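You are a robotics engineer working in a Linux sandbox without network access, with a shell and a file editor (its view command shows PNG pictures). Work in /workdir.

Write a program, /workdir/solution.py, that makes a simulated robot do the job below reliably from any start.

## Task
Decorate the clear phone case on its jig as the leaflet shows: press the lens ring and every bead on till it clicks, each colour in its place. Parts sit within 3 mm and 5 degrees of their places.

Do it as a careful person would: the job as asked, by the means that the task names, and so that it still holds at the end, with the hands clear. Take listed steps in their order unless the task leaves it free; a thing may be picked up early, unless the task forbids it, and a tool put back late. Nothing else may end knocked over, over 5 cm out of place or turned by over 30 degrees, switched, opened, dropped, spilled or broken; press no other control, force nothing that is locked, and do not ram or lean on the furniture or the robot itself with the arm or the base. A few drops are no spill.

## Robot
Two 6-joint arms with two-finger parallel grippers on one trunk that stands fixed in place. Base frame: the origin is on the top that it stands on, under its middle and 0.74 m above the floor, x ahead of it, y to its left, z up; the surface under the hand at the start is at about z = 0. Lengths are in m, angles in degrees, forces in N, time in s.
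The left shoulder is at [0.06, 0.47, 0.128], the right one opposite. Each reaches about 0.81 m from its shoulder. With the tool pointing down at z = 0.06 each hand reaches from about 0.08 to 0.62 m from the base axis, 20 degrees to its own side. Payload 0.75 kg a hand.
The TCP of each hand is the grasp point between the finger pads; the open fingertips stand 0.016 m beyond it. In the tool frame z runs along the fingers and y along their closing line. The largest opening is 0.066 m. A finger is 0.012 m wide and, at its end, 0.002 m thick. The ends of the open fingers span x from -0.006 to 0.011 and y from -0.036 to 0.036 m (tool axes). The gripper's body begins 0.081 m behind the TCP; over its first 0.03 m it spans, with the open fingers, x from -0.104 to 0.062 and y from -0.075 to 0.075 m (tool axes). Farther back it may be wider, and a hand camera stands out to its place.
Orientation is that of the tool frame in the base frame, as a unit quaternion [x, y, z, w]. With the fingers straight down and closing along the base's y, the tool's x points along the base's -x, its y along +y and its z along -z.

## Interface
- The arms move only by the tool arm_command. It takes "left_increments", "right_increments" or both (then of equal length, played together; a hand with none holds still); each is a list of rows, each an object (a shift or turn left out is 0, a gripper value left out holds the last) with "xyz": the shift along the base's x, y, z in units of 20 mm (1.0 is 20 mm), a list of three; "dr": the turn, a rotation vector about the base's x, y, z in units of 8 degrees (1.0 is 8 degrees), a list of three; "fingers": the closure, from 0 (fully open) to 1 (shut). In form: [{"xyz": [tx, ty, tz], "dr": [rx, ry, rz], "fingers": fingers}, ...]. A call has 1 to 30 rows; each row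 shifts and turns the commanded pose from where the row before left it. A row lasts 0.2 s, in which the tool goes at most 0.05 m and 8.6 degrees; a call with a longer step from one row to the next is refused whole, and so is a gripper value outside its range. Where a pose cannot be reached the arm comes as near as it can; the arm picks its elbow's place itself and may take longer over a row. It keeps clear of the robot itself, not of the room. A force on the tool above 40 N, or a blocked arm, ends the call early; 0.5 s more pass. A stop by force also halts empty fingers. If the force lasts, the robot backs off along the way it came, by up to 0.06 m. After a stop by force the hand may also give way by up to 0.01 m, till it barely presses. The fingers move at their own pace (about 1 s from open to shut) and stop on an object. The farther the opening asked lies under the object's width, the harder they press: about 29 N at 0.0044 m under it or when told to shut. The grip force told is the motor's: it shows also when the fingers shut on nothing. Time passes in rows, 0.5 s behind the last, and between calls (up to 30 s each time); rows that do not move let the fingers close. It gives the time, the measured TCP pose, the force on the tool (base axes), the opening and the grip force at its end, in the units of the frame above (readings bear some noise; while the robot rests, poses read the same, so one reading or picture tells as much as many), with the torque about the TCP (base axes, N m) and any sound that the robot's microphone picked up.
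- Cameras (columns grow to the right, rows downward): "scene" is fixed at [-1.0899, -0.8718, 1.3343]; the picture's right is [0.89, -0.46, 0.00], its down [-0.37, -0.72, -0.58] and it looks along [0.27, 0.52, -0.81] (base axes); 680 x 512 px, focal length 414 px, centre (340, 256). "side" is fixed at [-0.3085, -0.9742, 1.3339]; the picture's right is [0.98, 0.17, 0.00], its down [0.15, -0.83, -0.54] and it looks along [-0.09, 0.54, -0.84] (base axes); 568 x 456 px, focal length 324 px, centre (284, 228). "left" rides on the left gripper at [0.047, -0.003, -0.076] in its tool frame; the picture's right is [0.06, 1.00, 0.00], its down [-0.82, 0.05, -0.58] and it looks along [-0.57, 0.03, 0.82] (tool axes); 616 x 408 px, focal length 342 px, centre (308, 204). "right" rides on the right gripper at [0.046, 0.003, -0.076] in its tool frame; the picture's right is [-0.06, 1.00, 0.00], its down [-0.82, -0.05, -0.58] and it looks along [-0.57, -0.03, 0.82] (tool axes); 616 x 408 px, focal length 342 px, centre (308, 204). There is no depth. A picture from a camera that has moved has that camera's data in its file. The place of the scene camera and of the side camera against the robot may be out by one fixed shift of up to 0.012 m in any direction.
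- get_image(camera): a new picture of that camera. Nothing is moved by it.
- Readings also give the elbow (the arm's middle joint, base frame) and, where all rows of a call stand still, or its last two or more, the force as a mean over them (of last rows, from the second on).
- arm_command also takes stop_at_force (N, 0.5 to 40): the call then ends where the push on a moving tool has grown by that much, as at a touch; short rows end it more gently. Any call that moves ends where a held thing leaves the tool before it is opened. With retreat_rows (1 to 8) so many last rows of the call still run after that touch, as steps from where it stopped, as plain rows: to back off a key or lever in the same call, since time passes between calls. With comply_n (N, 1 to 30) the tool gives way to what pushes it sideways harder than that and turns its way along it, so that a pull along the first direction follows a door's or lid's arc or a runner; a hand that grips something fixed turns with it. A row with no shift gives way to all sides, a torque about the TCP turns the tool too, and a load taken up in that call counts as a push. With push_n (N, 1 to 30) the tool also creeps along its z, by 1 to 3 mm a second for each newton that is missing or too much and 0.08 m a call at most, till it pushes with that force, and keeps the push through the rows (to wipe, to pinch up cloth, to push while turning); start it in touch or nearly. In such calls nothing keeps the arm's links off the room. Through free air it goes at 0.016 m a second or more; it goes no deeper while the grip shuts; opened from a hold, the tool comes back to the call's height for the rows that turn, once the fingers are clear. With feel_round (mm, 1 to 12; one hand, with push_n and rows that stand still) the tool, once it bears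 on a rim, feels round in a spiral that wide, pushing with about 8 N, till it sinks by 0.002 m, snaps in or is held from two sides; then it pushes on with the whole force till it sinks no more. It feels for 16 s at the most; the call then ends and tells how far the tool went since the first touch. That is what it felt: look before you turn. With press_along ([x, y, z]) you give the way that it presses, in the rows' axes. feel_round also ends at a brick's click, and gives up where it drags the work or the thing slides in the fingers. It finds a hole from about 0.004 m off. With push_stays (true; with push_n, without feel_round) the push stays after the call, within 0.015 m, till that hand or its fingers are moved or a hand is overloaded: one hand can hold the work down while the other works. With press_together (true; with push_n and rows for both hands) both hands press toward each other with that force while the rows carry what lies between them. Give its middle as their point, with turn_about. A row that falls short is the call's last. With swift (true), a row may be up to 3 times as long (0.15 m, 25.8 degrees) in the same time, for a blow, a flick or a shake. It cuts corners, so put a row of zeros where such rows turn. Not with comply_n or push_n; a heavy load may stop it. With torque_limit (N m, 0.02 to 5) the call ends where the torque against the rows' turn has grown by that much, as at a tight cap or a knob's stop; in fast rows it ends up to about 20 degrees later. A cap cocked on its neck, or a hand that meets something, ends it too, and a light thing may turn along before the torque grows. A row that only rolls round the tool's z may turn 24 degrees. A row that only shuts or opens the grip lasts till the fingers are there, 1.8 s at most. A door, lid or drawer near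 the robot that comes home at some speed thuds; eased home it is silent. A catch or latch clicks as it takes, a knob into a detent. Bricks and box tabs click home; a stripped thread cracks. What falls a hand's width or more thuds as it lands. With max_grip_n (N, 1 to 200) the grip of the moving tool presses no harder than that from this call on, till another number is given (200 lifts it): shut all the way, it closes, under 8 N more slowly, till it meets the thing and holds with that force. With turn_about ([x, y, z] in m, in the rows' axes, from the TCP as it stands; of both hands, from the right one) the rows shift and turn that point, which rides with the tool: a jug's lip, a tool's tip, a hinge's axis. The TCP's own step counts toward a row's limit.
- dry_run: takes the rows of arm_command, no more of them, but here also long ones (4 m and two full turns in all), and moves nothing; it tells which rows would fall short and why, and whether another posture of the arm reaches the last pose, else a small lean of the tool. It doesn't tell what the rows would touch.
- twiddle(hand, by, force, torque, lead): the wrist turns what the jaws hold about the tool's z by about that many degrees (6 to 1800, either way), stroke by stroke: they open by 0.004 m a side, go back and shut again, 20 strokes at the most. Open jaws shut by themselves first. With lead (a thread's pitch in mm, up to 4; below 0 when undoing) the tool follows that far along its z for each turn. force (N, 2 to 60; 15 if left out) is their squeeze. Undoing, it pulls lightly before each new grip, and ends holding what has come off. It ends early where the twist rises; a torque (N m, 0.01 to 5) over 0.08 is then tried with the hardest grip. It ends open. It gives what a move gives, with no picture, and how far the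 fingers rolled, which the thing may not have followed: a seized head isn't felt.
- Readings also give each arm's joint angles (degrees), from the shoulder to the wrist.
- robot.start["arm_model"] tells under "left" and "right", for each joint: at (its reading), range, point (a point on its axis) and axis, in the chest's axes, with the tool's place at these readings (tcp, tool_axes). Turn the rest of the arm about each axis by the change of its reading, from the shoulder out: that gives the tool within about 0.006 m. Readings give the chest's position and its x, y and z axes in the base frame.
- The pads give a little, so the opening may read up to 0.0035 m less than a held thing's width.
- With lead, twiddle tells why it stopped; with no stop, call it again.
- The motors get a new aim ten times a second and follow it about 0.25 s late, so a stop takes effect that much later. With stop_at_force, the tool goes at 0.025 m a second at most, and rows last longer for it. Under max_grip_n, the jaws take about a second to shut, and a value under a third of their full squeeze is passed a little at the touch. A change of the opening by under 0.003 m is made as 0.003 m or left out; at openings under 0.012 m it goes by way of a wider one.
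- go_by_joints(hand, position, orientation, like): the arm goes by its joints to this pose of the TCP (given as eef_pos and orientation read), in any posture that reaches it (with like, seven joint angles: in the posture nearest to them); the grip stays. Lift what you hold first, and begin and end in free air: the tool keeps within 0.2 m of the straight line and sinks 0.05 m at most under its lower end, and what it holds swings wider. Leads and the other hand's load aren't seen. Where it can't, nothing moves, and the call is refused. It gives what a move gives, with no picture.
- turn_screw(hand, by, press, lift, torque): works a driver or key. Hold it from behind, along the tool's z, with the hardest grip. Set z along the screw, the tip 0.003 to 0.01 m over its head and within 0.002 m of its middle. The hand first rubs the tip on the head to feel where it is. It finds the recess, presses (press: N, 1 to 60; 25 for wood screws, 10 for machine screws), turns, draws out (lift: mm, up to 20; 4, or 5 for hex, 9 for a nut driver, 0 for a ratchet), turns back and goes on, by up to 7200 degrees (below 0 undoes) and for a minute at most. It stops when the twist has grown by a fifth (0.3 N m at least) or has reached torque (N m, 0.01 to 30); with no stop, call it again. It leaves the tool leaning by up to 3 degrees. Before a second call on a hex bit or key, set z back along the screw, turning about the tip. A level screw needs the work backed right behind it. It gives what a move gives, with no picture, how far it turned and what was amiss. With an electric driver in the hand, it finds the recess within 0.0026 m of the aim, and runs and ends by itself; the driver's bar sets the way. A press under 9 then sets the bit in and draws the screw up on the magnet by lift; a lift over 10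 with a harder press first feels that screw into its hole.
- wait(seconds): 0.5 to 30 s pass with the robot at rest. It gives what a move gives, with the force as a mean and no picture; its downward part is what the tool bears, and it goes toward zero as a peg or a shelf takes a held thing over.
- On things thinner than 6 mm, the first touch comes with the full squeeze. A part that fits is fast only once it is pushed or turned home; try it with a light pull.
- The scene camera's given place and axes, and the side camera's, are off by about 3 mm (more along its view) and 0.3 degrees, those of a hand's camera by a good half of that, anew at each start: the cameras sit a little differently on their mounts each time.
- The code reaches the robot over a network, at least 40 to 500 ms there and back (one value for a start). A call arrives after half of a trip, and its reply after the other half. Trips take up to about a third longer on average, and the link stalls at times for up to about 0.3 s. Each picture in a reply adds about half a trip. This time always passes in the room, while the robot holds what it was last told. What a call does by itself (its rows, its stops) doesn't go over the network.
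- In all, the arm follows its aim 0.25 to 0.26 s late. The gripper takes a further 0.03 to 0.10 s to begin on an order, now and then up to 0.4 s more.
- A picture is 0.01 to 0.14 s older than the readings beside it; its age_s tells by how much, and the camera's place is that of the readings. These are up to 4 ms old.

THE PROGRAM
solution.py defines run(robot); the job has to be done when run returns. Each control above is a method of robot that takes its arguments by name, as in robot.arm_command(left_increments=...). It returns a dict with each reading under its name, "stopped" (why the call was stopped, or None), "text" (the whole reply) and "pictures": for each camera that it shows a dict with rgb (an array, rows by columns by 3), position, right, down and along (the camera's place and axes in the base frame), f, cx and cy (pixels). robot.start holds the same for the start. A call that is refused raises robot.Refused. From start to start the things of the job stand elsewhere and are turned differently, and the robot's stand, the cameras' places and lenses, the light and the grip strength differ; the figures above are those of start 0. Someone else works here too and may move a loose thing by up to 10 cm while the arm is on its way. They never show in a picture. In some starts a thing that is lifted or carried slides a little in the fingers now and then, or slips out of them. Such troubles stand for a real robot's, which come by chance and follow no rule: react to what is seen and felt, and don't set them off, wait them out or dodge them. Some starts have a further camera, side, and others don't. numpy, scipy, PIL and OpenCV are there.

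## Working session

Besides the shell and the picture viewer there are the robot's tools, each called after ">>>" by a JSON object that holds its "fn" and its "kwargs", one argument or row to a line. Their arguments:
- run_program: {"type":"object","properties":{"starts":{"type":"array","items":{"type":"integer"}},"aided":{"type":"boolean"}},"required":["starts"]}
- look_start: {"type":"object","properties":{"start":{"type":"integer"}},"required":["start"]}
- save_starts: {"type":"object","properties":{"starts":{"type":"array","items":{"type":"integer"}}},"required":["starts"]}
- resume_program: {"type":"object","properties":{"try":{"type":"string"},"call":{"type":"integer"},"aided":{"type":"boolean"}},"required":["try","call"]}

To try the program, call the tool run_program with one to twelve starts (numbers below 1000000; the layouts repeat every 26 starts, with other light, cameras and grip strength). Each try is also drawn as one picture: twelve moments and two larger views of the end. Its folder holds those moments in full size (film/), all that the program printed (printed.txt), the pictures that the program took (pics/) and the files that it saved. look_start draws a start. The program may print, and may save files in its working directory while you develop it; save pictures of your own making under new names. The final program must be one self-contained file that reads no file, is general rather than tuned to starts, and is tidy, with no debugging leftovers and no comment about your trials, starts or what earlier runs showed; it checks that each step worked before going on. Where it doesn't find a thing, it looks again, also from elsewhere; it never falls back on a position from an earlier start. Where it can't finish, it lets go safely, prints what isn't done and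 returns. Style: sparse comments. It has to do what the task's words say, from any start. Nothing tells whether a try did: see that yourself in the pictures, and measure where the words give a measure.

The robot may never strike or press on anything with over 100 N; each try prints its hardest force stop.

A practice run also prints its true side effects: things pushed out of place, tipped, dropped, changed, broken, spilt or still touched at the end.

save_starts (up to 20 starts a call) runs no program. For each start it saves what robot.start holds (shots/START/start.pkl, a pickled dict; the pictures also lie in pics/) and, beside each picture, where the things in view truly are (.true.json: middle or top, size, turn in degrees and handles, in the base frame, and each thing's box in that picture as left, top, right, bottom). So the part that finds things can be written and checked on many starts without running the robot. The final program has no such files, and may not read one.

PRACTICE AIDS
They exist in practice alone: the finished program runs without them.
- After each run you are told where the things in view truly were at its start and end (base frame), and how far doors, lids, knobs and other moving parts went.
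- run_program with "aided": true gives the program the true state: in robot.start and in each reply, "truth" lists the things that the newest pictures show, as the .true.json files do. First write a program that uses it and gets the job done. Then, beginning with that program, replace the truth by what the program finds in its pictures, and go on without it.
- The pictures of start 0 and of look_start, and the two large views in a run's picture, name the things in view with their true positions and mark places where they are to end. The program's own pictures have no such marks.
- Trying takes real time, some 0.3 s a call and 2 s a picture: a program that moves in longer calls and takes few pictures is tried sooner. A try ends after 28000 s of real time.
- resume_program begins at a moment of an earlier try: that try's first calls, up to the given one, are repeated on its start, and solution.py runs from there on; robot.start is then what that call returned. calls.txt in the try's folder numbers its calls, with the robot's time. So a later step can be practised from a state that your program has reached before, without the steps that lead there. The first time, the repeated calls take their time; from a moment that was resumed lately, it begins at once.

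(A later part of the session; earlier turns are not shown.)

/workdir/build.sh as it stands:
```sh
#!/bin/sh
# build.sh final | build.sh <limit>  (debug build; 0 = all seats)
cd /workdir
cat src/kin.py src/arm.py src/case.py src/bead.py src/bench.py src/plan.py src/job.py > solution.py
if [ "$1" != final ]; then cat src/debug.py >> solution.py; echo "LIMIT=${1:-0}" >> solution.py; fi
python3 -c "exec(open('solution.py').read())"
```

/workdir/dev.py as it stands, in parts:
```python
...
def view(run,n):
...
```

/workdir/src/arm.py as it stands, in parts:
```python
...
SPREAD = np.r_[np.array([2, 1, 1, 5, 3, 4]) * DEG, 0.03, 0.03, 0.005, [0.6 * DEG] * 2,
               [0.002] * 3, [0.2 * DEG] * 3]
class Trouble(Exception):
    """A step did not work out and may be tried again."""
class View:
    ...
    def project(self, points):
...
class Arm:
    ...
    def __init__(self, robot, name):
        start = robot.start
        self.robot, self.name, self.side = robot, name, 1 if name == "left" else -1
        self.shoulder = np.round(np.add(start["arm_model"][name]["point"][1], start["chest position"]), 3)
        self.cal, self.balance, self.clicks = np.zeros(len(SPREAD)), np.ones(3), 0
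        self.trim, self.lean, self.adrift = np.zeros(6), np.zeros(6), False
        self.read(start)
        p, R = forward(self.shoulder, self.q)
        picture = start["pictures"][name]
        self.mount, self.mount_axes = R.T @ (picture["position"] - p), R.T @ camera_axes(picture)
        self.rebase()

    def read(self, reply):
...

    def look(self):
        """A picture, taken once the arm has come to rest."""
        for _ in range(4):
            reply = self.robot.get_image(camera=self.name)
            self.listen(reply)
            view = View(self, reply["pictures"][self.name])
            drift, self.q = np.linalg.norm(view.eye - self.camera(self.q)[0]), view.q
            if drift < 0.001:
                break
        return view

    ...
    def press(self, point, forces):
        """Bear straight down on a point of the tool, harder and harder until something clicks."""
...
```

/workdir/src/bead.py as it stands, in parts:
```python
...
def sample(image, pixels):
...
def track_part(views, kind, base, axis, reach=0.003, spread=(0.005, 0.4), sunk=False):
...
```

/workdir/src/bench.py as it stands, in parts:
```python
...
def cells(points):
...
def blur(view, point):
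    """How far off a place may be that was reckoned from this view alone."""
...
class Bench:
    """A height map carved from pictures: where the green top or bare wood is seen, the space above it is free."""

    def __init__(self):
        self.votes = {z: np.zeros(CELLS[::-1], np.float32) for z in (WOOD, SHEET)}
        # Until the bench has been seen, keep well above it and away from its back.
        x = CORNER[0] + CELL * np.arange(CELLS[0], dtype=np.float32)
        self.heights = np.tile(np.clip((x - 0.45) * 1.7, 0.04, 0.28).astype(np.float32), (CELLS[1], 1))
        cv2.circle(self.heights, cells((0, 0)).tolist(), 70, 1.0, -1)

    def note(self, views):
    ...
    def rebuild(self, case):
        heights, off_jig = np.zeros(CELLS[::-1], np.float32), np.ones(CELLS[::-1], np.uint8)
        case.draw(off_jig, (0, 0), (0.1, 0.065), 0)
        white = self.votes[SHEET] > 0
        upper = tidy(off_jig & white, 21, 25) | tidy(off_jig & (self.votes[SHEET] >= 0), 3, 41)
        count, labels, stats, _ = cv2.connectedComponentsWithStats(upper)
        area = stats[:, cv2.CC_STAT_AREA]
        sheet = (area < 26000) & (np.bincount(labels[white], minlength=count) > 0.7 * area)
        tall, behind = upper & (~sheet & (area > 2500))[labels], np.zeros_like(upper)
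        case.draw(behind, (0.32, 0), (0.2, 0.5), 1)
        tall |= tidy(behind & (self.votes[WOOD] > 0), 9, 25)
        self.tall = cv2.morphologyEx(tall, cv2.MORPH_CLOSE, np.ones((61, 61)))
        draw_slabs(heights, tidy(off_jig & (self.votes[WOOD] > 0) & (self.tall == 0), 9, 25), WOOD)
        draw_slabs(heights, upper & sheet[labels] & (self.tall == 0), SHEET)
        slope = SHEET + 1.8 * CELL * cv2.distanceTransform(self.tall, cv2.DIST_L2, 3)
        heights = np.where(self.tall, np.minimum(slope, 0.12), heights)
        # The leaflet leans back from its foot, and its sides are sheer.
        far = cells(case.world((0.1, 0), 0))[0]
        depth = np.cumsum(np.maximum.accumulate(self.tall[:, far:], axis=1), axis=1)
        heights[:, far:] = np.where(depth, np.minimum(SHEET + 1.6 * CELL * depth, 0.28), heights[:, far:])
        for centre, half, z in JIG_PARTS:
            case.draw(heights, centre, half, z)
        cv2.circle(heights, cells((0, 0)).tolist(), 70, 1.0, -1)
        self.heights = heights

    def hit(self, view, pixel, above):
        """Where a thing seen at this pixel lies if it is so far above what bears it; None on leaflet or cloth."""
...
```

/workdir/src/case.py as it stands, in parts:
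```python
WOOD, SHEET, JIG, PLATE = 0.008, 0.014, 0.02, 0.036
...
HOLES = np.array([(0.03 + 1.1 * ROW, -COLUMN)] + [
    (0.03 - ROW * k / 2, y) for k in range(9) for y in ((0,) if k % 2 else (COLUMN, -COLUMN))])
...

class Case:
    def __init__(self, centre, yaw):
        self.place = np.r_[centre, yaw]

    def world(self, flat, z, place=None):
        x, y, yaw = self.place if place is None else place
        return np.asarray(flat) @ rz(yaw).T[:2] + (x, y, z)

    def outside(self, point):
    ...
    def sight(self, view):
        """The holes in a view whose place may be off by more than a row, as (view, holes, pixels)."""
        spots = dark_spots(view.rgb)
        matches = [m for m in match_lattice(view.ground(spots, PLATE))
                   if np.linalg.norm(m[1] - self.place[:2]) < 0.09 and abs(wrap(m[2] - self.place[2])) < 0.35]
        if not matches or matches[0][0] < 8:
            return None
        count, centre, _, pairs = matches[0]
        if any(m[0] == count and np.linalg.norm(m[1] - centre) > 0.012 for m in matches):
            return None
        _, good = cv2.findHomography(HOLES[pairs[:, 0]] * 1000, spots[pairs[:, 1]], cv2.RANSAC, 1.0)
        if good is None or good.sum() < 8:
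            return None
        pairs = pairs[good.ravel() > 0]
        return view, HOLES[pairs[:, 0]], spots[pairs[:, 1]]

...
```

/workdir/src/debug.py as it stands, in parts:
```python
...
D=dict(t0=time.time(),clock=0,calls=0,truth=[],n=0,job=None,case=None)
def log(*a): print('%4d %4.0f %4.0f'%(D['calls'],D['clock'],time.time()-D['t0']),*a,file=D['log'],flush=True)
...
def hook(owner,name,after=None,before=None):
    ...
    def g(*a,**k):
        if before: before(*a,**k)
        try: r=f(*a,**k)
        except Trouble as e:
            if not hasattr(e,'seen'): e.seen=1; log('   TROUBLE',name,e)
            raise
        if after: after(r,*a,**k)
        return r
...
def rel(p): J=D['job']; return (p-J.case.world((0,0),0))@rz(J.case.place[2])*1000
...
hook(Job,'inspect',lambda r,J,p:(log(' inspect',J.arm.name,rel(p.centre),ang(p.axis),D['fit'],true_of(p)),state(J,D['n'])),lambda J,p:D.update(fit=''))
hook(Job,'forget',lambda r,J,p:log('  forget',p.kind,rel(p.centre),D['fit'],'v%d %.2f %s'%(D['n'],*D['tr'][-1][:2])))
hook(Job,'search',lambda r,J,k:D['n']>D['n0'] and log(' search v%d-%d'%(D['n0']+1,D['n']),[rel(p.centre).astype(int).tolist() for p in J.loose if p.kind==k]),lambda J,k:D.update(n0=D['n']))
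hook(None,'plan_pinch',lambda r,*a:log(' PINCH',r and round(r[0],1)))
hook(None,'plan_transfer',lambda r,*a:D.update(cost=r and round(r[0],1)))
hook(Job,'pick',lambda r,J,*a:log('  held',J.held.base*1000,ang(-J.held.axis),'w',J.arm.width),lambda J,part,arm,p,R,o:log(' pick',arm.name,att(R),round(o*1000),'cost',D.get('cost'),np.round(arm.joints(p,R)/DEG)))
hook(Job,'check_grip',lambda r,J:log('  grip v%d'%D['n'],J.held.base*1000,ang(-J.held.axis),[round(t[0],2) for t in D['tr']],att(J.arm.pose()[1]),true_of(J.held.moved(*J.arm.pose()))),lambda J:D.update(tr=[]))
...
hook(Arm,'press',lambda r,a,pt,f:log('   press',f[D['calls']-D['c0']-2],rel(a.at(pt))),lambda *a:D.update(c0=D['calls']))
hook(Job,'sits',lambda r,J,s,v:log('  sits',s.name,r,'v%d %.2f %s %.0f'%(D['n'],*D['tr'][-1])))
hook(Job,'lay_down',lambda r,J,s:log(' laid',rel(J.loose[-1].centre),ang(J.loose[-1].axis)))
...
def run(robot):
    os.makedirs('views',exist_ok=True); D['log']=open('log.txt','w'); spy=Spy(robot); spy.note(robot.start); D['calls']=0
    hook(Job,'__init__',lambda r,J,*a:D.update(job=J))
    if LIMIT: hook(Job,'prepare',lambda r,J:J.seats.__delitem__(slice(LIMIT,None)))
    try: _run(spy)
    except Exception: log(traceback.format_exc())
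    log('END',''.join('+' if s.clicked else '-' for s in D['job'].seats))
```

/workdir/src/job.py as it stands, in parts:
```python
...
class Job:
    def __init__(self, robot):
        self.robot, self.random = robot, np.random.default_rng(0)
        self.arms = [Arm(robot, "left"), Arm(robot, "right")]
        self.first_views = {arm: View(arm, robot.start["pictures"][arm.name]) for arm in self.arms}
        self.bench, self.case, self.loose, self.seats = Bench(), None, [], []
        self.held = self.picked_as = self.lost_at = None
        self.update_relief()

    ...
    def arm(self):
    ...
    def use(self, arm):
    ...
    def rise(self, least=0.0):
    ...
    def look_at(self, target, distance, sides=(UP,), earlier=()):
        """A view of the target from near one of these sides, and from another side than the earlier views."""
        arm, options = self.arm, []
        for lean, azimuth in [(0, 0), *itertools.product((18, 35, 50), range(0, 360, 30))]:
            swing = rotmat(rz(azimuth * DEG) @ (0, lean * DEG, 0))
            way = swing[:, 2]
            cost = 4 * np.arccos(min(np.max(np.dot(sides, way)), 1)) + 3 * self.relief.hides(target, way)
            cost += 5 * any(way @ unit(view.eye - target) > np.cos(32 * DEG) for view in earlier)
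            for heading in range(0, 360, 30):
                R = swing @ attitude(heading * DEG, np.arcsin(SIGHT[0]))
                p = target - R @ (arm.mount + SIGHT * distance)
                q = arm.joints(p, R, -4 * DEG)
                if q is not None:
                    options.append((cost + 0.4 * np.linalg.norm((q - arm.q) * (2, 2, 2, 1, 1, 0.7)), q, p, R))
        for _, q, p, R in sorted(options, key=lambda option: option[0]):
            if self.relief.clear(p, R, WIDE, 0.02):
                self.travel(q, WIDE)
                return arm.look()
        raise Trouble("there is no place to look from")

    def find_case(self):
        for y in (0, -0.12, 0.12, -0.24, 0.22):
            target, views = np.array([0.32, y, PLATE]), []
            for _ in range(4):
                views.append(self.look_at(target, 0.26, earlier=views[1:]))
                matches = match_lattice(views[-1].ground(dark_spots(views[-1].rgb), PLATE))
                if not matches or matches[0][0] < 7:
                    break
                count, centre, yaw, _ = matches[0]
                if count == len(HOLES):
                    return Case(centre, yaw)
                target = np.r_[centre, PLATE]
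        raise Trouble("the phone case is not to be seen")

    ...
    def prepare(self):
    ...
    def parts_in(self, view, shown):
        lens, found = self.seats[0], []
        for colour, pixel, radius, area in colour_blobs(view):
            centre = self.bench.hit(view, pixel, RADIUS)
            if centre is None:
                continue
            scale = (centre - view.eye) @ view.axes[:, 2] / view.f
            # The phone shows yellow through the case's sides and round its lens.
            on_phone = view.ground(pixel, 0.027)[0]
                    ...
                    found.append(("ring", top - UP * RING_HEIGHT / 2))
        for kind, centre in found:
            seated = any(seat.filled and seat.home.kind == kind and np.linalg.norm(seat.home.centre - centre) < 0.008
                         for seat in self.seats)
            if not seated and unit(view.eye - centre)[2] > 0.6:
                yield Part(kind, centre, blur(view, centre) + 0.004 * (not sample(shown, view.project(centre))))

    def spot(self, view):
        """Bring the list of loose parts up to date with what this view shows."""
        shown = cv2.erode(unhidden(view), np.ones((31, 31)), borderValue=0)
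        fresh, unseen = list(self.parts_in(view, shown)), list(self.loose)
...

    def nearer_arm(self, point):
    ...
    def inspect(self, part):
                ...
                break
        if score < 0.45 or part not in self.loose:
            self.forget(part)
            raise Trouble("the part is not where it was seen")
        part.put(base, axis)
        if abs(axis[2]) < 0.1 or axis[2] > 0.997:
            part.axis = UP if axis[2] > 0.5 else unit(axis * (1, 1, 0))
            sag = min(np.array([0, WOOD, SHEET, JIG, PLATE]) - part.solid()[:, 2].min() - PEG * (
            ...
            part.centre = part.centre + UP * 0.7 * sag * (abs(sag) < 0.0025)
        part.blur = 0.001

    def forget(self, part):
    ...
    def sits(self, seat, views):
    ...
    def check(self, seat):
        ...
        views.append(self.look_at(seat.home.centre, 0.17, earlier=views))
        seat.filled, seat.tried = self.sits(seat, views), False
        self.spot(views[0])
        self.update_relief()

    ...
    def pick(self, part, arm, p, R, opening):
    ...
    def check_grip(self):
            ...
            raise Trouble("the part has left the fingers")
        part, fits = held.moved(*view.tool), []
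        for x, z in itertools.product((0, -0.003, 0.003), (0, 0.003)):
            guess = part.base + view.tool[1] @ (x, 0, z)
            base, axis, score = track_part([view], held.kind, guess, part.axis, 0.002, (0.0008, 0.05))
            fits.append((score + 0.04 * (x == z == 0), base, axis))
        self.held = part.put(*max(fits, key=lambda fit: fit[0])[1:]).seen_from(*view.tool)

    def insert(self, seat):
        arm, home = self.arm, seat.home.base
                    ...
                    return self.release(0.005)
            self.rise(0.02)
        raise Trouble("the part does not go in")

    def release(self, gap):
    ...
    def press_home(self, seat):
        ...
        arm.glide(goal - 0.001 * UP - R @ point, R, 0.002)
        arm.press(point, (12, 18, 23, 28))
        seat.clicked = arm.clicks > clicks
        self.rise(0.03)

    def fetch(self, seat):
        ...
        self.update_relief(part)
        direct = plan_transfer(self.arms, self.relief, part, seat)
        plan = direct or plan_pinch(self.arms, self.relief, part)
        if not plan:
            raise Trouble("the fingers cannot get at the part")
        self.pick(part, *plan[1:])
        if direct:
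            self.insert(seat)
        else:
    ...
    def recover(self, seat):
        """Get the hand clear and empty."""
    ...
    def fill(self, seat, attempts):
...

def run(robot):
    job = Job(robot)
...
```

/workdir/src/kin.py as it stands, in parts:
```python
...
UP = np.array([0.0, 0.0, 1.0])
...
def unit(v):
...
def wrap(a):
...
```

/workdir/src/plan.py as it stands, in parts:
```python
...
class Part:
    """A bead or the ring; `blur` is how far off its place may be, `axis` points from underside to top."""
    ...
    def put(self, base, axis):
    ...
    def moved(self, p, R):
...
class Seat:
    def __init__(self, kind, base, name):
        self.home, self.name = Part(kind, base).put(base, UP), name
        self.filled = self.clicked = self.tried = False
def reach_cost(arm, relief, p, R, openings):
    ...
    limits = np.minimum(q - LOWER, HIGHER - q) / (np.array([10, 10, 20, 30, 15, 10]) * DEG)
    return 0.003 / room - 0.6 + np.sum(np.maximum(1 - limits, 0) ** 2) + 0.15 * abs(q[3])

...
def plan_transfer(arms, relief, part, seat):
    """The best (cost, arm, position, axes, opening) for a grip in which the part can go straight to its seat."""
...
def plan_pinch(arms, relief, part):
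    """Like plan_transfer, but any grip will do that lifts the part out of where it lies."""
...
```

View /workdir/my/a.png

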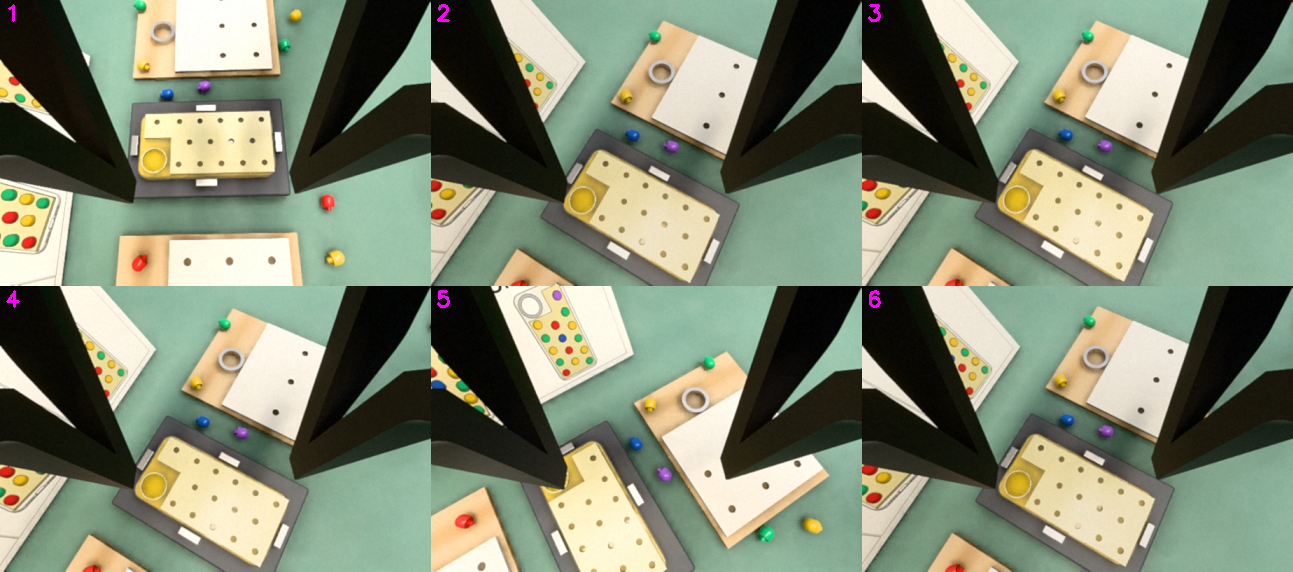

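```bash
cd /workdir && python3 - <<'E'
s=open('src/case.py').read()
s=s.replace('''class Case:''','''def sole_match(matches, least):
    """The best placing, if it has so many holes and no other placing is as good."""
    if matches and matches[0][0] >= least:
        count, centre, yaw, _ = matches[0]
        if not any(m[0] == count and np.linalg.norm(m[1] - centre) + abs(wrap(m[2] - yaw)) / 30 > 0.012 for m in matches):
            return matches[0]
    return None


class Case:''')
a=s.index("        if not matches or matches[0][0] < 8:"); b=s.index("        _, good =")
s=s[:a]+'''        if not sole_match(matches, 8):
            return None
        pairs = matches[0][3]
'''+s[b:]
open('src/case.py','w').write(s)

s=open('src/bench.py').read()
s=s.replace('''        cv2.circle(self.heights, cells((0, 0)).tolist(), 70, 1.0, -1)
''','''        self.draw_robot()

    def draw_robot(self):
        cv2.circle(self.heights, cells((0, 0)).tolist(), 70, 1.0, -1)
        for shoulder in self.shoulders:
            cv2.circle(self.heights, cells(shoulder).tolist(), 125, 0.14, -1)
''').replace('''        cv2.circle(heights, cells((0, 0)).tolist(), 70, 1.0, -1)
        self.heights = heights
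''','''        self.heights = heights
        self.draw_robot()
''').replace('''    def __init__(self):
        self.votes''','''    def __init__(self, shoulders):
        self.shoulders = shoulders
        self.votes''')
open('src/bench.py','w').write(s)

s=open('src/arm.py').read()
s=s.replace("self.cal, self.balance, self.clicks = np.zeros(len(SPREAD)), np.ones(3), 0","self.cal, self.balance, self.clicks, self.failed = np.zeros(len(SPREAD)), np.ones(3), 0, []")
s=s.replace('''    def look(self):''','''    @contextlib.contextmanager
    def trying(self, p, R):
        """Remember this pose if the step goes wrong, so that the next plan is a different one."""
        self.failed.append((p, R))
        yield
        self.failed.pop()

    def look(self):''')
open('src/arm.py','w').write(s)

s=open('src/plan.py').read()
s=s.replace('''    return 0.003 / room - 0.6 + np.sum(np.maximum(1 - limits, 0) ** 2) + 0.15 * abs(q[3])''','''    failures = sum(np.linalg.norm(p - p0) < 0.012 and np.linalg.norm(R - R0) < 0.5 for p0, R0 in arm.failed)
    return 0.003 / room + np.sum(np.maximum(1 - limits, 0) ** 2) + 0.15 * abs(q[3]) + 4 * failures''')
open('src/plan.py','w').write(s)

s=open('src/job.py').read()
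s=s.replace("self.bench, self.case, self.loose, self.seats = Bench(), None, [], []","self.bench, self.case, self.loose, self.seats = Bench([arm.shoulder for arm in self.arms]), None, [], []")
s=s.replace("cost += 5 * any(way","cost += 10 * any(way")
s=s.replace('''                count, centre, yaw, _ = matches[0]
                if count == len(HOLES):
''','''                _, centre, yaw, _ = matches[0]
                if sole_match(matches, 13):
''')
a=s.index("        part, fits = held.moved(*view.tool), []"); b=s.index("        self.held = part.put(*max")
s=s[:a]+'''        part, fits = held.moved(*view.tool), []
        ray = unit(part.centre - view.eye)
        spread = 0.001 * np.eye(3) - 0.0008 * np.outer(ray, ray), 0.04
        for x, z in itertools.product((0, -0.003, 0.003), (0, 0.003)):
            guess = part.base + view.tool[1] @ (x, 0, z)
            base, axis, score = track_part([view], held.kind, guess, part.axis, 0.002, spread)
            fits.append((score + 0.08 * (x == z == 0), base, axis))
'''+s[b:]
s=s.replace('''        direct = plan_transfer(self.arms, self.relief, part, seat)
        plan = direct or plan_pinch(self.arms, self.relief, part)
        if not plan:
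            raise Trouble("the fingers cannot get at the part")
        self.pick(part, *plan[1:])
        if direct:
''','''        plan = direct = plan_transfer(self.arms, self.relief, part, seat)
        if not direct or direct[0] > 7:
            plan = plan_pinch(self.arms, self.relief, part) or direct
        if not plan:
            raise Trouble("the fingers cannot get at the part")
        with plan[1].trying(*plan[2:4]):
            self.pick(part, *plan[1:])
        if plan is direct:
''')
s=s.replace('''            self.rise(0.02)
        raise Trouble("the part does not go in")''','''            arm.failed.append(plan[1:])
            self.rise(0.02)
        raise Trouble("the part does not go in")''')
s=s.replace('''        if score < 0.45 or part not in self.loose:
            self.forget(part)
            raise Trouble("the part is not where it was seen")
        part.put(base, axis)
''','''        self.forget(part)
        if score < 0.45 or self.seated(part.put(base, axis)):
            raise Trouble("the part is not where it was seen")
        self.loose = [other for other in self.loose if np.linalg.norm(other.centre - part.centre) > 0.009] + [part]
''').replace("        part.blur = 0.001\n","        part.blur, self.lost_at = 0.001, None\n")
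a=s.index("        for kind, centre in found:"); b=s.index("    def spot(self")
s=s[:a]+'''        for kind, centre in found:
            part = Part(kind, centre, blur(view, centre) + 0.004 * (not sample(shown, view.project(centre))))
            if unit(view.eye - centre)[2] > 0.6 and not self.seated(part):
                yield part

    def seated(self, part):
        return any(seat.filled and np.linalg.norm(seat.home.centre - part.centre) < 0.008 for seat in self.seats)

'''+s[b:]
s=s.replace("        arm.press(point, (12, 18, 23, 28))\n","        seat.presses += 1\n        arm.press(point, (12, 18, 23, 27, 31, 34, 37)[:3 + seat.presses])\n")
a=s.index("def run(robot)")
s=s[:a].rstrip()+'''

    def review(self):
        """See that every part is still in its place."""
        middle = self.case.world((0, 0), PLATE)
        self.use(self.nearer_arm(middle))
        views = [self.look_at(self.case.world((x, 0), PLATE), 0.2) for x in (0.035, -0.035)]
        for seat in self.seats:
            if not any(self.sits(seat, [view]) for view in views):
                self.check(seat)

    def finish(self):
        for step in (self.update_relief, lambda: self.recover(self.seats[-1] if self.seats else None),
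                     lambda: self.held and self.release(0.01), self.park):
            with contextlib.suppress(Trouble, self.robot.Refused):
                step()


def run(robot):
    job = Job(robot)
    try:
        job.prepare()
        for _ in range(3):
            for seat in job.seats:
                job.fill(seat, 10)
            job.review()
            if all(seat.clicked for seat in job.seats):
                break
    except (Trouble, robot.Refused) as trouble:
        print("Stopped:", trouble)
    job.finish()
    left = [seat.name for seat in job.seats if not seat.clicked] if len(job.seats) > 1 else ["the whole job"]
    print("Not done: " + ", ".join(left) if left else "The ring and all beads have clicked into their places.")
'''
s=s.replace('''        seat.filled, seat.tried = self.sits(seat, views), False
''','''        seat.filled, seat.tried = self.sits(seat, views), False
        seat.clicked &= seat.filled
''')
open('src/job.py','w').write(s)
s=open('src/plan.py').read()
s=s.replace("self.home, self.name = Part(kind, base).put(base, UP), name","self.home, self.name, self.presses = Part(kind, base).put(base, UP), name, 0")
open('src/plan.py','w').write(s)
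s=open('src/debug.py').read()
s=s.replace("""hook(Job,'forget',lambda r,J,p:log('  forget',p.kind,rel(p.centre),D['fit'],'v%d %.2f %s'%(D['n'],*D['tr'][-1][:2])))\n""","")
s=s.replace("log('   TROUBLE',name,e)","log('   TROUBLE',name,e,D.get('fit'),'v%d'%D['n'],D.get('tr') and '%.2f %s'%D['tr'][-1][:2])")
s=s.replace("'w',J.arm.width),","'w',J.arm.width,'v%d %.2f %s'%(D['n'],*D['tr'][-1][:2])),")
s=s.replace("lambda r,J,s,v:log('  sits'","lambda r,J,s,v:(len(v)>1 or r) and log('  sits'")
s=s.replace("    log('END',","    pickle.dump(D['truth'],open('views/truth_end.pkl','wb'))\n    log('END',")
open('src/debug.py','w').write(s)
E
cat > summ.py <<'E'
import sys,glob,re
for d in sorted(glob.glob(f'/workdir/runs/{sys.argv[1]}*')):
    L=open(d+'/log.txt').read().split('\n'); c=lambda k:sum(k in l for l in L)
    print('#',d.split('/')[-1],L[-2][:70],'| seats',c('=='),'pinch',c('PINCH'),'picks',c(' pick '),'wiggles',c('wiggle'),'presses',c('   press'))
    for l in L:
        if 'TROUBLE' in l or 'Error' in l or ('!' in l and "None ['heard: snap']" not in l) or 'False' in l or ' search' in l: print(l[:int(sys.argv[2]) if len(sys.argv)>2 else 170])
E
./build.sh 0
```

```text
(no output)
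```

>>> {"fn": "run_program", "kwargs": {
  "starts": [0,1,2,3,4,5,7,12],
  "aided": true
}}

```text
start 0: the program ran to its end; ended at 1627 s after 1000 calls; force stops 2, the hardest at 44 N; side effects: none; picture: runs/016_start0/film.png
truly, at the start (base frame, m): lens ring middle [0.4, -0.295, 0.013], turned -90.0 degrees; yellow bead middle [0.425, -0.233, 0.015], turned 127.0 degrees; blue bead middle [0.387, -0.19, 0.007], turned 85.0 degrees; denim shorts middle [0.297, 0.464, 0.033], its own corners (two of the hem, then the upper outer ends) [[0.287, 0.418, 0.001], [0.417, 0.427, 0.001], [0.416, 0.532, 0.006], [0.267, 0.557, 0.002]], the middle of its top edge [0.373, 0.484, 0.001], 18% lying open; right bead board middle [0.328, -0.295, 0.007], turned -90.0 degrees; bead phone case middle [0.328, -0.12, 0.029], turned -90.0 degrees; case jig middle [0.328, -0.12, 0.015], turned -90.0 degrees; bead case leaflet middle [0.579, -0.066, 0.133], turned -88.0 degrees
truly, at the end (base frame, m): lens ring middle [0.385, -0.1, 0.036], turned 138.0 degrees; purple bead middle [0.384, -0.145, 0.041], turned 3.0 degrees; yellow bead middle [0.288, -0.145, 0.041], turned 62.0 degrees; green bead middle [0.311, -0.145, 0.041], turned 29.0 degrees; red bead middle [0.299, -0.12, 0.041], turned 47.0 degrees; green bead middle [0.287, -0.095, 0.041], turned 79.0 degrees; yellow bead middle [0.358, -0.095, 0.041], turned 76.0 degrees; blue bead middle [0.323, -0.12, 0.041], turned -81.0 degrees; yellow bead middle [0.335, -0.145, 0.041], turned 161.0 degrees; green bead middle [0.358, -0.145, 0.041], turned 7.0 degrees; red bead middle [0.264, -0.095, 0.041], turned 44.0 degrees; green bead middle [0.264, -0.145, 0.041], turned -52.0 degrees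; yellow bead middle [0.311, -0.095, 0.041], turned 32.0 degrees; yellow bead middle [0.276, -0.12, 0.041], turned 68.0 degrees; red bead middle [0.346, -0.12, 0.041], turned 112.0 degrees; green bead middle [0.334, -0.095, 0.041], turned 75.0 degrees
truly, parts that move: brown carton back bottom flap turns from 90 (shut) to 0 (open) degrees: 0 at the start, 0 to 0 on the way, 0 at the end
the lens ring: the right arm stopped short
purple bead 1 from the lens end: there is no free way for the arm
red bead 10 from the lens end: the right arm stopped short
red bead 14 from the lens end: the part does not go in
The ring and all beads have clicked into their places.

start 1: the program ran to its end; ended at 1768 s after 968 calls; force stops 0; side effects: none; picture: runs/016_start1/film.png
truly, at the start (base frame, m): lens ring middle [0.433, -0.179, 0.011], turned -117.0 degrees; yellow bead middle [0.402, -0.13, 0.015], turned 44.0 degrees; green bead middle [0.415, -0.264, 0.007], turned 43.0 degrees; green bead middle [0.305, -0.145, 0.019], turned -90.0 degrees; blue bead middle [0.424, -0.06, 0.007], turned -133.0 degrees; green bead middle [0.383, 0.139, 0.015], turned -116.0 degrees; red bead middle [0.392, 0.202, 0.015], turned 78.0 degrees; green bead middle [0.35, 0.253, 0.019], turned -90.0 degrees; yellow bead middle [0.461, 0.133, 0.007], turned 155.0 degrees; red bead middle [0.311, 0.106, 0.007], turned -174.0 degrees; green bead middle [0.349, 0.29, 0.007], turned 11.0 degrees; right bead board middle [0.328, -0.145, 0.007], turned -90.0 degrees; left bead board middle [0.328, 0.205, 0.007], turned -90.0 degrees; bead phone case middle [0.328, 0.03, 0.029], turned -90.0 degrees; case jig middle [0.328, 0.03, 0.015], turned -90.0 degrees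; bead case leaflet middle [0.591, 0.056, 0.133], turned -83.0 degrees
truly, at the end (base frame, m): lens ring middle [0.386, 0.05, 0.036], turned -90.0 degrees; purple bead middle [0.384, 0.005, 0.041], turned -136.0 degrees; yellow bead middle [0.311, 0.055, 0.041], turned 75.0 degrees; green bead middle [0.311, 0.005, 0.041], turned 63.0 degrees; red bead middle [0.346, 0.03, 0.041], turned -9.0 degrees; green bead middle [0.358, 0.005, 0.041], turned -70.0 degrees; yellow bead middle [0.288, 0.005, 0.041], turned 120.0 degrees; blue bead middle [0.323, 0.03, 0.041], turned 78.0 degrees; yellow bead middle [0.335, 0.005, 0.041], turned 120.0 degrees; green bead middle [0.264, 0.005, 0.041], turned 121.0 degrees; red bead middle [0.264, 0.055, 0.041], turned -89.0 degrees; green bead middle [0.288, 0.055, 0.041], turned -106.0 degrees; yellow bead middle [0.358, 0.055, 0.041], turned -89.0 degrees; yellow bead middle [0.276, 0.03, 0.041], turned -116.0 degrees; red bead middle [0.299, 0.03, 0.041], turned 8.0 degrees; green bead middle [0.335, 0.055, 0.041], turned 135.0 degrees
yellow bead 12 from the lens end: the part is not where it was seen
yellow bead 12 from the lens end: there is no free way for the arm
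green bead 15 from the lens end: there is no free way for the arm
green bead 15 from the lens end: there is no free way for the arm
green bead 15 from the lens end: there is no free way for the arm
green bead 15 from the lens end: there is no free way for the arm
green bead 15 from the lens end: there is no free way for the arm
green bead 15 from the lens end: there is no free way for the arm
green bead 15 from the lens end: there is no free way for the arm
The ring and all beads have clicked into their places.

start 2: the program ran to its end; ended at 2406 s after 1313 calls; force stops 0; side effects: none; picture: runs/016_start2/film.png
truly, at the start (base frame, m): lens ring middle [0.436, -0.241, 0.01], turned 29.0 degrees; purple bead middle [0.248, -0.351, 0.007], turned 57.0 degrees; yellow bead middle [0.251, -0.143, 0.007], turned -178.0 degrees; green bead middle [0.381, -0.289, 0.015], turned -96.0 degrees; red bead middle [0.168, -0.02, 0.007], turned 119.0 degrees; green bead middle [0.361, -0.162, 0.007], turned 64.0 degrees; blue bead middle [0.419, -0.161, 0.007], turned -83.0 degrees; yellow bead middle [0.209, 0.02, 0.007], turned -86.0 degrees; green bead middle [0.446, 0.105, 0.007], turned 14.0 degrees; green bead middle [0.421, 0.072, 0.015], turned -87.0 degrees; yellow bead middle [0.193, -0.243, 0.007], turned -44.0 degrees; yellow bead middle [0.321, 0.189, 0.007], turned 43.0 degrees; red bead middle [0.381, 0.114, 0.015], turned 168.0 degrees; bead phone case middle [0.328, -0.07, 0.029], turned -90.0 degrees; left bead board middle [0.328, 0.105, 0.007], turned -90.0 degrees; right bead board middle [0.328, -0.245, 0.007], turned -90.0 degrees
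truly, at the end (base frame, m): lens ring middle [0.386, -0.05, 0.036], turned 14.0 degrees; purple bead middle [0.384, -0.095, 0.041], turned 27.0 degrees; yellow bead middle [0.335, -0.095, 0.041], turned -60.0 degrees; green bead middle [0.358, -0.095, 0.041], turned 31.0 degrees; red bead middle [0.346, -0.07, 0.041], turned 46.0 degrees; green bead middle [0.335, -0.045, 0.041], turned 116.0 degrees; yellow bead middle [0.288, -0.095, 0.041], turned 180.0 degrees; blue bead middle [0.323, -0.07, 0.041], turned 60.0 degrees; yellow bead middle [0.311, -0.045, 0.041], turned 45.0 degrees; green bead middle [0.288, -0.045, 0.041], turned 107.0 degrees; red bead middle [0.264, -0.045, 0.041], turned -124.0 degrees; green bead middle [0.311, -0.095, 0.041], turned 86.0 degrees; yellow bead middle [0.358, -0.045, 0.041], turned -82.0 degrees; yellow bead middle [0.276, -0.07, 0.041], turned 105.0 degrees; red bead middle [0.299, -0.07, 0.041], turned 90.0 degrees; green bead middle [0.264, -0.095, 0.041], turned -45.0 degrees
green bead 5 from the lens end: there is no free way for the arm
green bead 9 from the lens end: there is no free way for the arm
green bead 11 from the lens end: there is no free way for the arm
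green bead 11 from the lens end: there is no free way for the arm
green bead 11 from the lens end: there is no free way for the arm
green bead 11 from the lens end: there is no free way for the arm
green bead 11 from the lens end: there is no free way for the arm
green bead 11 from the lens end: there is no free way for the arm
green bead 11 from the lens end: there is no free way for the arm
green bead 11 from the lens end: there is no free way for the arm
green bead 11 from the lens end: there is no free way for the arm
green bead 11 from the lens end: there is no free way for the arm
yellow bead 12 from the lens end: there is no free way for the arm
yellow bead 12 from the lens end: there is no free way for the arm
yellow bead 12 from the lens end: there is no free way for the arm
yellow bead 12 from the lens end: there is no free way for the arm
yellow bead 12 from the lens end: there is no free way for the arm
yellow bead 12 from the lens end: there is no free way for the arm
yellow bead 12 from the lens end: there is no free way for the arm
yellow bead 12 from the lens end: there is no free way for the arm
yellow bead 12 from the lens end: there is no free way for the arm
red bead 14 from the lens end: the fingers cannot get at the part
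red bead 14 from the lens end: the fingers cannot get at the part
red bead 14 from the lens end: the fingers cannot get at the part
red bead 14 from the lens end: the fingers cannot get at the part
red bead 14 from the lens end: the fingers cannot get at the part
red bead 14 from the lens end: the fingers cannot get at the part
The ring and all beads have clicked into their places.

start 3: the program ran to its end; ended at 1709 s after 981 calls; force stops 0; side effects: none; picture: runs/016_start3/film.png
truly, at the start (base frame, m): lens ring middle [0.417, -0.204, 0.013], turned -97.0 degrees; purple bead middle [0.432, -0.276, 0.015], turned -169.0 degrees; green bead middle [0.422, -0.316, 0.007], turned -10.0 degrees; blue bead middle [0.431, -0.143, 0.015], turned -168.0 degrees; red bead middle [0.388, 0.059, 0.007], turned 100.0 degrees; green bead middle [0.427, 0.164, 0.015], turned -109.0 degrees; yellow bead middle [0.362, -0.099, 0.007], turned 58.0 degrees; yellow bead middle [0.407, 0.116, 0.015], turned 55.0 degrees; red bead middle [0.421, 0.223, 0.015], turned -83.0 degrees; left bead board middle [0.328, 0.155, 0.007], turned -90.0 degrees; right bead board middle [0.346, -0.195, 0.007], turned -97.0 degrees; bead phone case middle [0.328, -0.02, 0.029], turned -90.0 degrees; case jig middle [0.328, -0.02, 0.015], turned -90.0 degrees; bead case leaflet middle [0.579, 0.009, 0.133], turned -87.0 degrees
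truly, at the end (base frame, m): lens ring middle [0.386, 0.0, 0.036], turned -113.0 degrees; purple bead middle [0.384, -0.045, 0.041], turned -136.0 degrees; yellow bead middle [0.358, 0.005, 0.041], turned 73.0 degrees; green bead middle [0.311, -0.045, 0.041], turned 59.0 degrees; green bead middle [0.358, -0.045, 0.041], turned -170.0 degrees; yellow bead middle [0.335, -0.045, 0.041], turned -69.0 degrees; blue bead middle [0.323, -0.02, 0.041], turned 60.0 degrees; yellow bead middle [0.288, -0.045, 0.041], turned 103.0 degrees; green bead middle [0.288, 0.005, 0.041], turned 120.0 degrees; red bead middle [0.346, -0.02, 0.041], turned -99.0 degrees; green bead middle [0.427, 0.164, 0.015], turned -109.0 degrees; yellow bead middle [0.311, 0.005, 0.041], turned -177.0 degrees; yellow bead middle [0.407, 0.116, 0.015], turned 55.0 degrees; red bead middle [0.421, 0.223, 0.015], turned -83.0 degrees; green bead middle [0.335, 0.005, 0.041], turned 119.0 degrees; denim shorts middle [0.297, 0.564, 0.033], its own corners (two of the hem, then the upper outer ends) [[0.287, 0.518, 0.001], [0.417, 0.527, 0.001], [0.415, 0.632, 0.006], [0.267, 0.657, 0.002]], the middle of its top edge [0.373, 0.584, 0.001], 18% lying open
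ay for the arm
yellow bead 12 from the lens end: there is no free way for the arm
yellow bead 12 from the lens end: there is no free way for the arm
yellow bead 12 from the lens end: there is no free way for the arm
yellow bead 12 from the lens end: there is no free way for the arm
yellow bead 12 from the lens end: there is no free way for the arm
yellow bead 13 from the lens end: there is no free way for the arm
yellow bead 13 from the lens end: there is no free way for the arm
yellow bead 13 from the lens end: there is no free way for the arm
yellow bead 13 from the lens end: there is no free way for the arm
yellow bead 13 from the lens end: there is no free way for the arm
yellow bead 13 from the lens end: there is no free way for the arm
yellow bead 13 from the lens end: there is no free way for the arm
yellow bead 13 from the lens end: there is no free way for the arm
yellow bead 13 from the lens end: there is no free way for the arm
yellow bead 13 from the lens end: there is no free way for the arm
red bead 14 from the lens end: there is no free way for the arm
red bead 14 from the lens end: there is no free way for the arm
red bead 14 from the lens end: there is no free way for the arm
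red bead 14 from the lens end: there is no free way for the arm
red bead 14 from the lens end: there is no free way for the arm
red bead 14 from the lens end: there is no free way for the arm
red bead 14 from the lens end: there is no free way for the arm
red bead 14 from the lens end: there is no free way for the arm
red bead 14 from the lens end: there is no free way for the arm
red bead 14 from the lens end: there is no free way for the arm
green bead 15 from the lens end: there is no free way for the arm
green bead 15 from the lens end: there is no free way for the arm
green bead 15 from the lens end: there is no free way for the arm
green bead 15 from the lens end: there is no free way for the arm
green bead 15 from the lens end: there is no free way for the arm
green bead 15 from the lens end: there is no free way for the arm
green bead 15 from the lens end: there is no free way for the arm
green bead 15 from the lens end: there is no free way for the arm
green bead 15 from the lens end: there is no free way for the arm
green bead 15 from the lens end: there is no free way for the arm
Stopped: there is no free way for the arm
Not done: red bead 10 from the lens end, yellow bead 13 from the lens end, red bead 14 from the lens end, green bead 15 from the lens end

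start 4: the program ran to its end; ended at 1431 s after 748 calls; force stops 0; side effects: none; picture: runs/016_start4/film.png
truly, at the start (base frame, m): lens ring middle [0.436, -0.347, 0.01], turned -71.0 degrees; yellow bead middle [0.424, -0.258, 0.015], turned -90.0 degrees; green bead middle [0.352, -0.4, 0.007], turned -13.0 degrees; blue bead middle [0.382, -0.195, 0.007], turned -130.0 degrees; green bead middle [0.352, 0.189, 0.007], turned -89.0 degrees; red bead middle [0.382, 0.015, 0.015], turned 162.0 degrees; green bead middle [0.311, -0.049, 0.007], turned 1.0 degrees; yellow bead middle [0.303, 0.169, 0.007], turned -68.0 degrees; red bead middle [0.478, 0.092, 0.007], turned -146.0 degrees; green bead middle [0.444, 0.005, 0.007], turned 180.0 degrees; left bead board middle [0.328, 0.055, 0.007], turned -90.0 degrees; bead phone case middle [0.328, -0.12, 0.029], turned -90.0 degrees; case jig middle [0.328, -0.12, 0.015], turned -90.0 degrees; right bead board middle [0.328, -0.295, 0.007], turned -90.0 degrees; bead case leaflet middle [0.591, -0.124, 0.133], turned -90.0 degrees; lens board middle [0.098, 0.035, -0.136], turned -90.0 degrees
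truly, at the end (base frame, m): lens ring middle [0.386, -0.1, 0.036], turned 113.0 degrees; purple bead middle [0.384, -0.144, 0.041], turned 15.0 degrees; yellow bead middle [0.335, -0.144, 0.041], turned -88.0 degrees; green bead middle [0.311, -0.145, 0.041], turned -91.0 degrees; green bead middle [0.358, -0.144, 0.041], turned 14.0 degrees; yellow bead middle [0.288, -0.145, 0.041], turned 0.0 degrees; green bead middle [0.264, -0.145, 0.041], turned -109.0 degrees; denim shorts middle [0.297, 0.464, 0.033], its own corners (two of the hem, then the upper outer ends) [[0.287, 0.418, 0.001], [0.417, 0.427, 0.001], [0.415, 0.532, 0.006], [0.267, 0.557, 0.002]], the middle of its top edge [0.373, 0.484, 0.001], 18% lying open; right bead board middle [0.328, -0.293, 0.007], turned -91.0 degrees; yellow backdrop cloth middle [0.332, -0.757, 0.027], its own corners [[0.269, -0.653, 0.001], [0.334, -0.714, 0.001], [0.394, -0.811, 0.029], [0.372, -0.704, 0.017]], 18% lying open; cloth tray middle [0.138, -0.57, -0.125], turned -90.0 degrees; bead phone case middle [0.328, -0.119, 0.029], turned -90.0 degrees
yellow bead 2 from the lens end: there is no free way for the arm
blue bead 7 from the lens end: the part has moved
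yellow bead 12 from the lens end: there is no free way for the arm
yellow bead 12 from the lens end: there is no free way for the arm
yellow bead 12 from the lens end: there is no free way for the arm
yellow bead 12 from the lens end: there is no free way for the arm
yellow bead 12 from the lens end: there is no free way for the arm
yellow bead 12 from the lens end: there is no free way for the arm
yellow bead 12 from the lens end: there is no free way for the arm
yellow bead 12 from the lens end: there is no free way for the arm
yellow bead 12 from the lens end: there is no free way for the arm
yellow bead 12 from the lens end: there is no free way for the arm
The ring and all beads have clicked into their places.

start 5: the program ran to its end; ended at 1099 s after 607 calls; force stops 2, the hardest at 43 N; side effects: none; picture: runs/016_start5/film.png
truly, at the start (base frame, m): lens ring middle [0.4, -0.145, 0.013], turned -90.0 degrees; green bead middle [0.398, -0.191, 0.015], turned 25.0 degrees; green bead middle [0.274, -0.045, 0.007], turned -121.0 degrees; green bead middle [0.433, 0.123, 0.007], turned -87.0 degrees; red bead middle [0.406, 0.102, 0.007], turned 25.0 degrees; green bead middle [0.366, 0.289, 0.007], turned 3.0 degrees; yellow bead middle [0.376, -0.097, 0.016], turned 85.0 degrees; yellow bead middle [0.413, 0.158, 0.015], turned -41.0 degrees; red bead middle [0.424, 0.195, 0.015], turned 125.0 degrees; green bead middle [0.388, 0.222, 0.015], turned -148.0 degrees; right bead board middle [0.328, -0.145, 0.007], turned -90.0 degrees; bead phone case middle [0.328, 0.03, 0.029], turned -90.0 degrees; case jig middle [0.328, 0.03, 0.015], turned -90.0 degrees; left bead board middle [0.34, 0.198, 0.007], turned -85.0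 degrees; bead case leaflet middle [0.564, 0.102, 0.133], turned -91.0 degrees
truly, at the end (base frame, m): lens ring middle [0.386, 0.049, 0.036], turned -91.0 degrees; yellow bead middle [0.201, 0.25, 0.007], turned 118.0 degrees; green bead middle [0.433, 0.123, 0.007], turned -87.0 degrees; red bead middle [0.406, 0.102, 0.007], turned 25.0 degrees; yellow bead middle [0.421, 0.157, 0.015], turned -41.0 degrees; red bead middle [0.433, 0.194, 0.015], turned 125.0 degrees; green bead middle [0.397, 0.221, 0.015], turned -148.0 degrees; bead case leaflet middle [0.564, 0.102, 0.133], turned -91.0 degrees; left bead board middle [0.349, 0.198, 0.007], turned -85.0 degrees; bead phone case middle [0.328, 0.03, 0.029], turned -90.0 degrees; case jig middle [0.328, 0.03, 0.015], turned -90.0 degrees; yellow backdrop cloth middle [0.332, -0.608, 0.027], its own corners [[0.269, -0.503, 0.001], [0.334, -0.564, 0.001], [0.393, -0.661, 0.029], [0.371, -0.554, 0.017]], 18% lying open; right bead board middle [0.327, -0.145, 0.007], turned -90.0 degrees; cloth tray middle [0.138, -0.42, -0.125], turned -90.0 degrees; lens board middle [0.098, 0.185, -0.136], turned -90.0 degrees
from the lens end: a straight move is out of reach
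yellow bead 12 from the lens end: a straight move is out of reach
yellow bead 12 from the lens end: a straight move is out of reach
yellow bead 12 from the lens end: a straight move is out of reach
yellow bead 13 from the lens end: a straight move is out of reach
yellow bead 13 from the lens end: a straight move is out of reach
yellow bead 13 from the lens end: a straight move is out of reach
yellow bead 13 from the lens end: a straight move is out of reach
yellow bead 13 from the lens end: a straight move is out of reach
yellow bead 13 from the lens end: a straight move is out of reach
yellow bead 13 from the lens end: a straight move is out of reach
yellow bead 13 from the lens end: a straight move is out of reach
yellow bead 13 from the lens end: a straight move is out of reach
yellow bead 13 from the lens end: a straight move is out of reach
red bead 14 from the lens end: a straight move is out of reach
red bead 14 from the lens end: a straight move is out of reach
red bead 14 from the lens end: a straight move is out of reach
red bead 14 from the lens end: a straight move is out of reach
red bead 14 from the lens end: a straight move is out of reach
red bead 14 from the lens end: a straight move is out of reach
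red bead 14 from the lens end: a straight move is out of reach
red bead 14 from the lens end: a straight move is out of reach
red bead 14 from the lens end: a straight move is out of reach
red bead 14 from the lens end: a straight move is out of reach
green bead 15 from the lens end: a straight move is out of reach
green bead 15 from the lens end: a straight move is out of reach
green bead 15 from the lens end: a straight move is out of reach
green bead 15 from the lens end: a straight move is out of reach
green bead 15 from the lens end: a straight move is out of reach
green bead 15 from the lens end: a straight move is out of reach
green bead 15 from the lens end: a straight move is out of reach
green bead 15 from the lens end: a straight move is out of reach
green bead 15 from the lens end: a straight move is out of reach
green bead 15 from the lens end: a straight move is out of reach
Stopped: a straight move is out of reach
Not done: yellow bead 8 from the lens end, green bead 9 from the lens end, red bead 10 from the lens end, green bead 11 from the lens end, yellow bead 12 from the lens end, yellow bead 13 from the lens end, red bead 14 from the lens end, green bead 15 from the lens end

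start 7: the program ran to its end; ended at 1302 s after 770 calls; force stops 0; side effects: none; picture: runs/016_start7/film.png
truly, at the start (base frame, m): lens ring middle [0.431, -0.206, 0.012], turned 61.0 degrees; green bead middle [0.373, -0.349, 0.007], turned 134.0 degrees; green bead middle [0.387, 0.132, 0.015], turned -48.0 degrees; red bead middle [0.341, 0.049, 0.008], turned 0.0 degrees; green bead middle [0.352, 0.201, 0.019], turned -90.0 degrees; yellow bead middle [0.305, -0.147, 0.019], turned -90.0 degrees; red bead middle [0.421, 0.111, 0.015], turned 79.0 degrees; green bead middle [0.402, 0.17, 0.015], turned 29.0 degrees; bead phone case middle [0.328, -0.02, 0.029], turned -90.0 degrees; left bead board middle [0.33, 0.153, 0.007], turned -90.0 degrees; case jig middle [0.328, -0.02, 0.015], turned -90.0 degrees; right bead board middle [0.328, -0.195, 0.007], turned -90.0 degrees; bead case leaflet middle [0.591, 0.07, 0.133], turned -86.0 degrees
truly, at the end (base frame, m): lens ring middle [0.386, 0.0, 0.036], turned 45.0 degrees; purple bead middle [0.384, -0.045, 0.041], turned -134.0 degrees; yellow bead middle [0.311, 0.005, 0.041], turned -58.0 degrees; red bead middle [0.346, -0.02, 0.041], turned -6.0 degrees; green bead middle [0.358, -0.045, 0.041], turned 48.0 degrees; yellow bead middle [0.276, -0.02, 0.041], turned 56.0 degrees; blue bead middle [0.323, -0.02, 0.041], turned -137.0 degrees; yellow bead middle [0.288, -0.045, 0.041], turned 105.0 degrees; green bead middle [0.288, 0.005, 0.041], turned 121.0 degrees; red bead middle [0.299, -0.02, 0.041], turned -119.0 degrees; green bead middle [0.335, 0.005, 0.041], turned -107.0 degrees; yellow bead middle [0.358, 0.005, 0.041], turned 91.0 degrees; yellow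 bead middle [0.335, -0.045, 0.041], turned 105.0 degrees; red bead middle [0.264, 0.005, 0.041], turned 110.0 degrees; green bead middle [0.311, -0.045, 0.041], turned 104.0 degrees; denim shorts middle [0.297, 0.564, 0.033], its own corners (two of the hem, then the upper outer ends) [[0.287, 0.518, 0.001], [0.417, 0.527, 0.001], [0.415, 0.632, 0.006], [0.267, 0.657, 0.002]], the middle of its top edge [0.373, 0.584, 0.001], 18% lying open
yellow bead 8 from the lens end: there is no free way for the arm
The ring and all beads have clicked into their places.

start 12: the program ran to its end; ended at 2732 s after 1868 calls; force stops 0; side effects: none; picture: runs/016_start12/film.png
truly, at the start (base frame, m): lens ring middle [0.388, -0.237, 0.013], turned -75.0 degrees; purple bead middle [0.331, -0.154, 0.007], turned 105.0 degrees; yellow bead middle [0.412, -0.185, 0.015], turned 53.0 degrees; green bead middle [0.423, -0.284, 0.015], turned -99.0 degrees; blue bead middle [0.381, -0.145, 0.007], turned 98.0 degrees; green bead middle [0.305, 0.105, 0.019], turned -90.0 degrees; red bead middle [0.415, 0.132, 0.015], turned 7.0 degrees; green bead middle [0.387, 0.145, 0.015], turned -77.0 degrees; red bead middle [0.401, 0.057, 0.015], turned 135.0 degrees; green bead middle [0.381, 0.192, 0.009], turned 167.0 degrees; bead phone case middle [0.328, -0.07, 0.029], turned -90.0 degrees; left bead board middle [0.328, 0.105, 0.007], turned -90.0 degrees; right bead board middle [0.328, -0.245, 0.007], turned -90.0 degrees; case jig middle [0.328, -0.07, 0.015], turned -90.0 degrees; bead case leaflet middle [0.586, 0.003, 0.133], turned -89.0 degrees; lens board middle [0.098, 0.085, -0.136], turned -90.0 degrees
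truly, at the end (base frame, m): lens ring middle [0.386, -0.051, 0.036], turned 113.0 degrees; purple bead middle [0.384, -0.095, 0.041], turned -153.0 degrees; yellow bead middle [0.334, -0.095, 0.041], turned 106.0 degrees; green bead middle [0.335, -0.045, 0.041], turned 43.0 degrees; red bead middle [0.346, -0.07, 0.041], turned 52.0 degrees; green bead middle [0.358, -0.095, 0.041], turned 69.0 degrees; yellow bead middle [0.287, -0.095, 0.041], turned -26.0 degrees; blue bead middle [0.323, -0.07, 0.041], turned -109.0 degrees; yellow bead middle [0.311, -0.045, 0.041], turned 63.0 degrees; green bead middle [0.311, -0.095, 0.041], turned -124.0 degrees; red bead middle [0.299, -0.07, 0.041], turned 47.0 degrees; green bead middle [0.288, -0.045, 0.041], turned 5.0 degrees; yellow bead middle [0.358, -0.045, 0.041], turned 130.0 degrees; yellow bead middle [0.276, -0.07, 0.041], turned -169.0 degrees; red bead middle [0.264, -0.045, 0.041], turned -66.0 degrees; green bead middle [0.264, -0.095, 0.041], turned 153.0 degrees
purple bead 1 from the lens end: the right arm stopped short
yellow bead 8 from the lens end: the part is not where it was seen
The ring and all beads have clicked into their places.
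```

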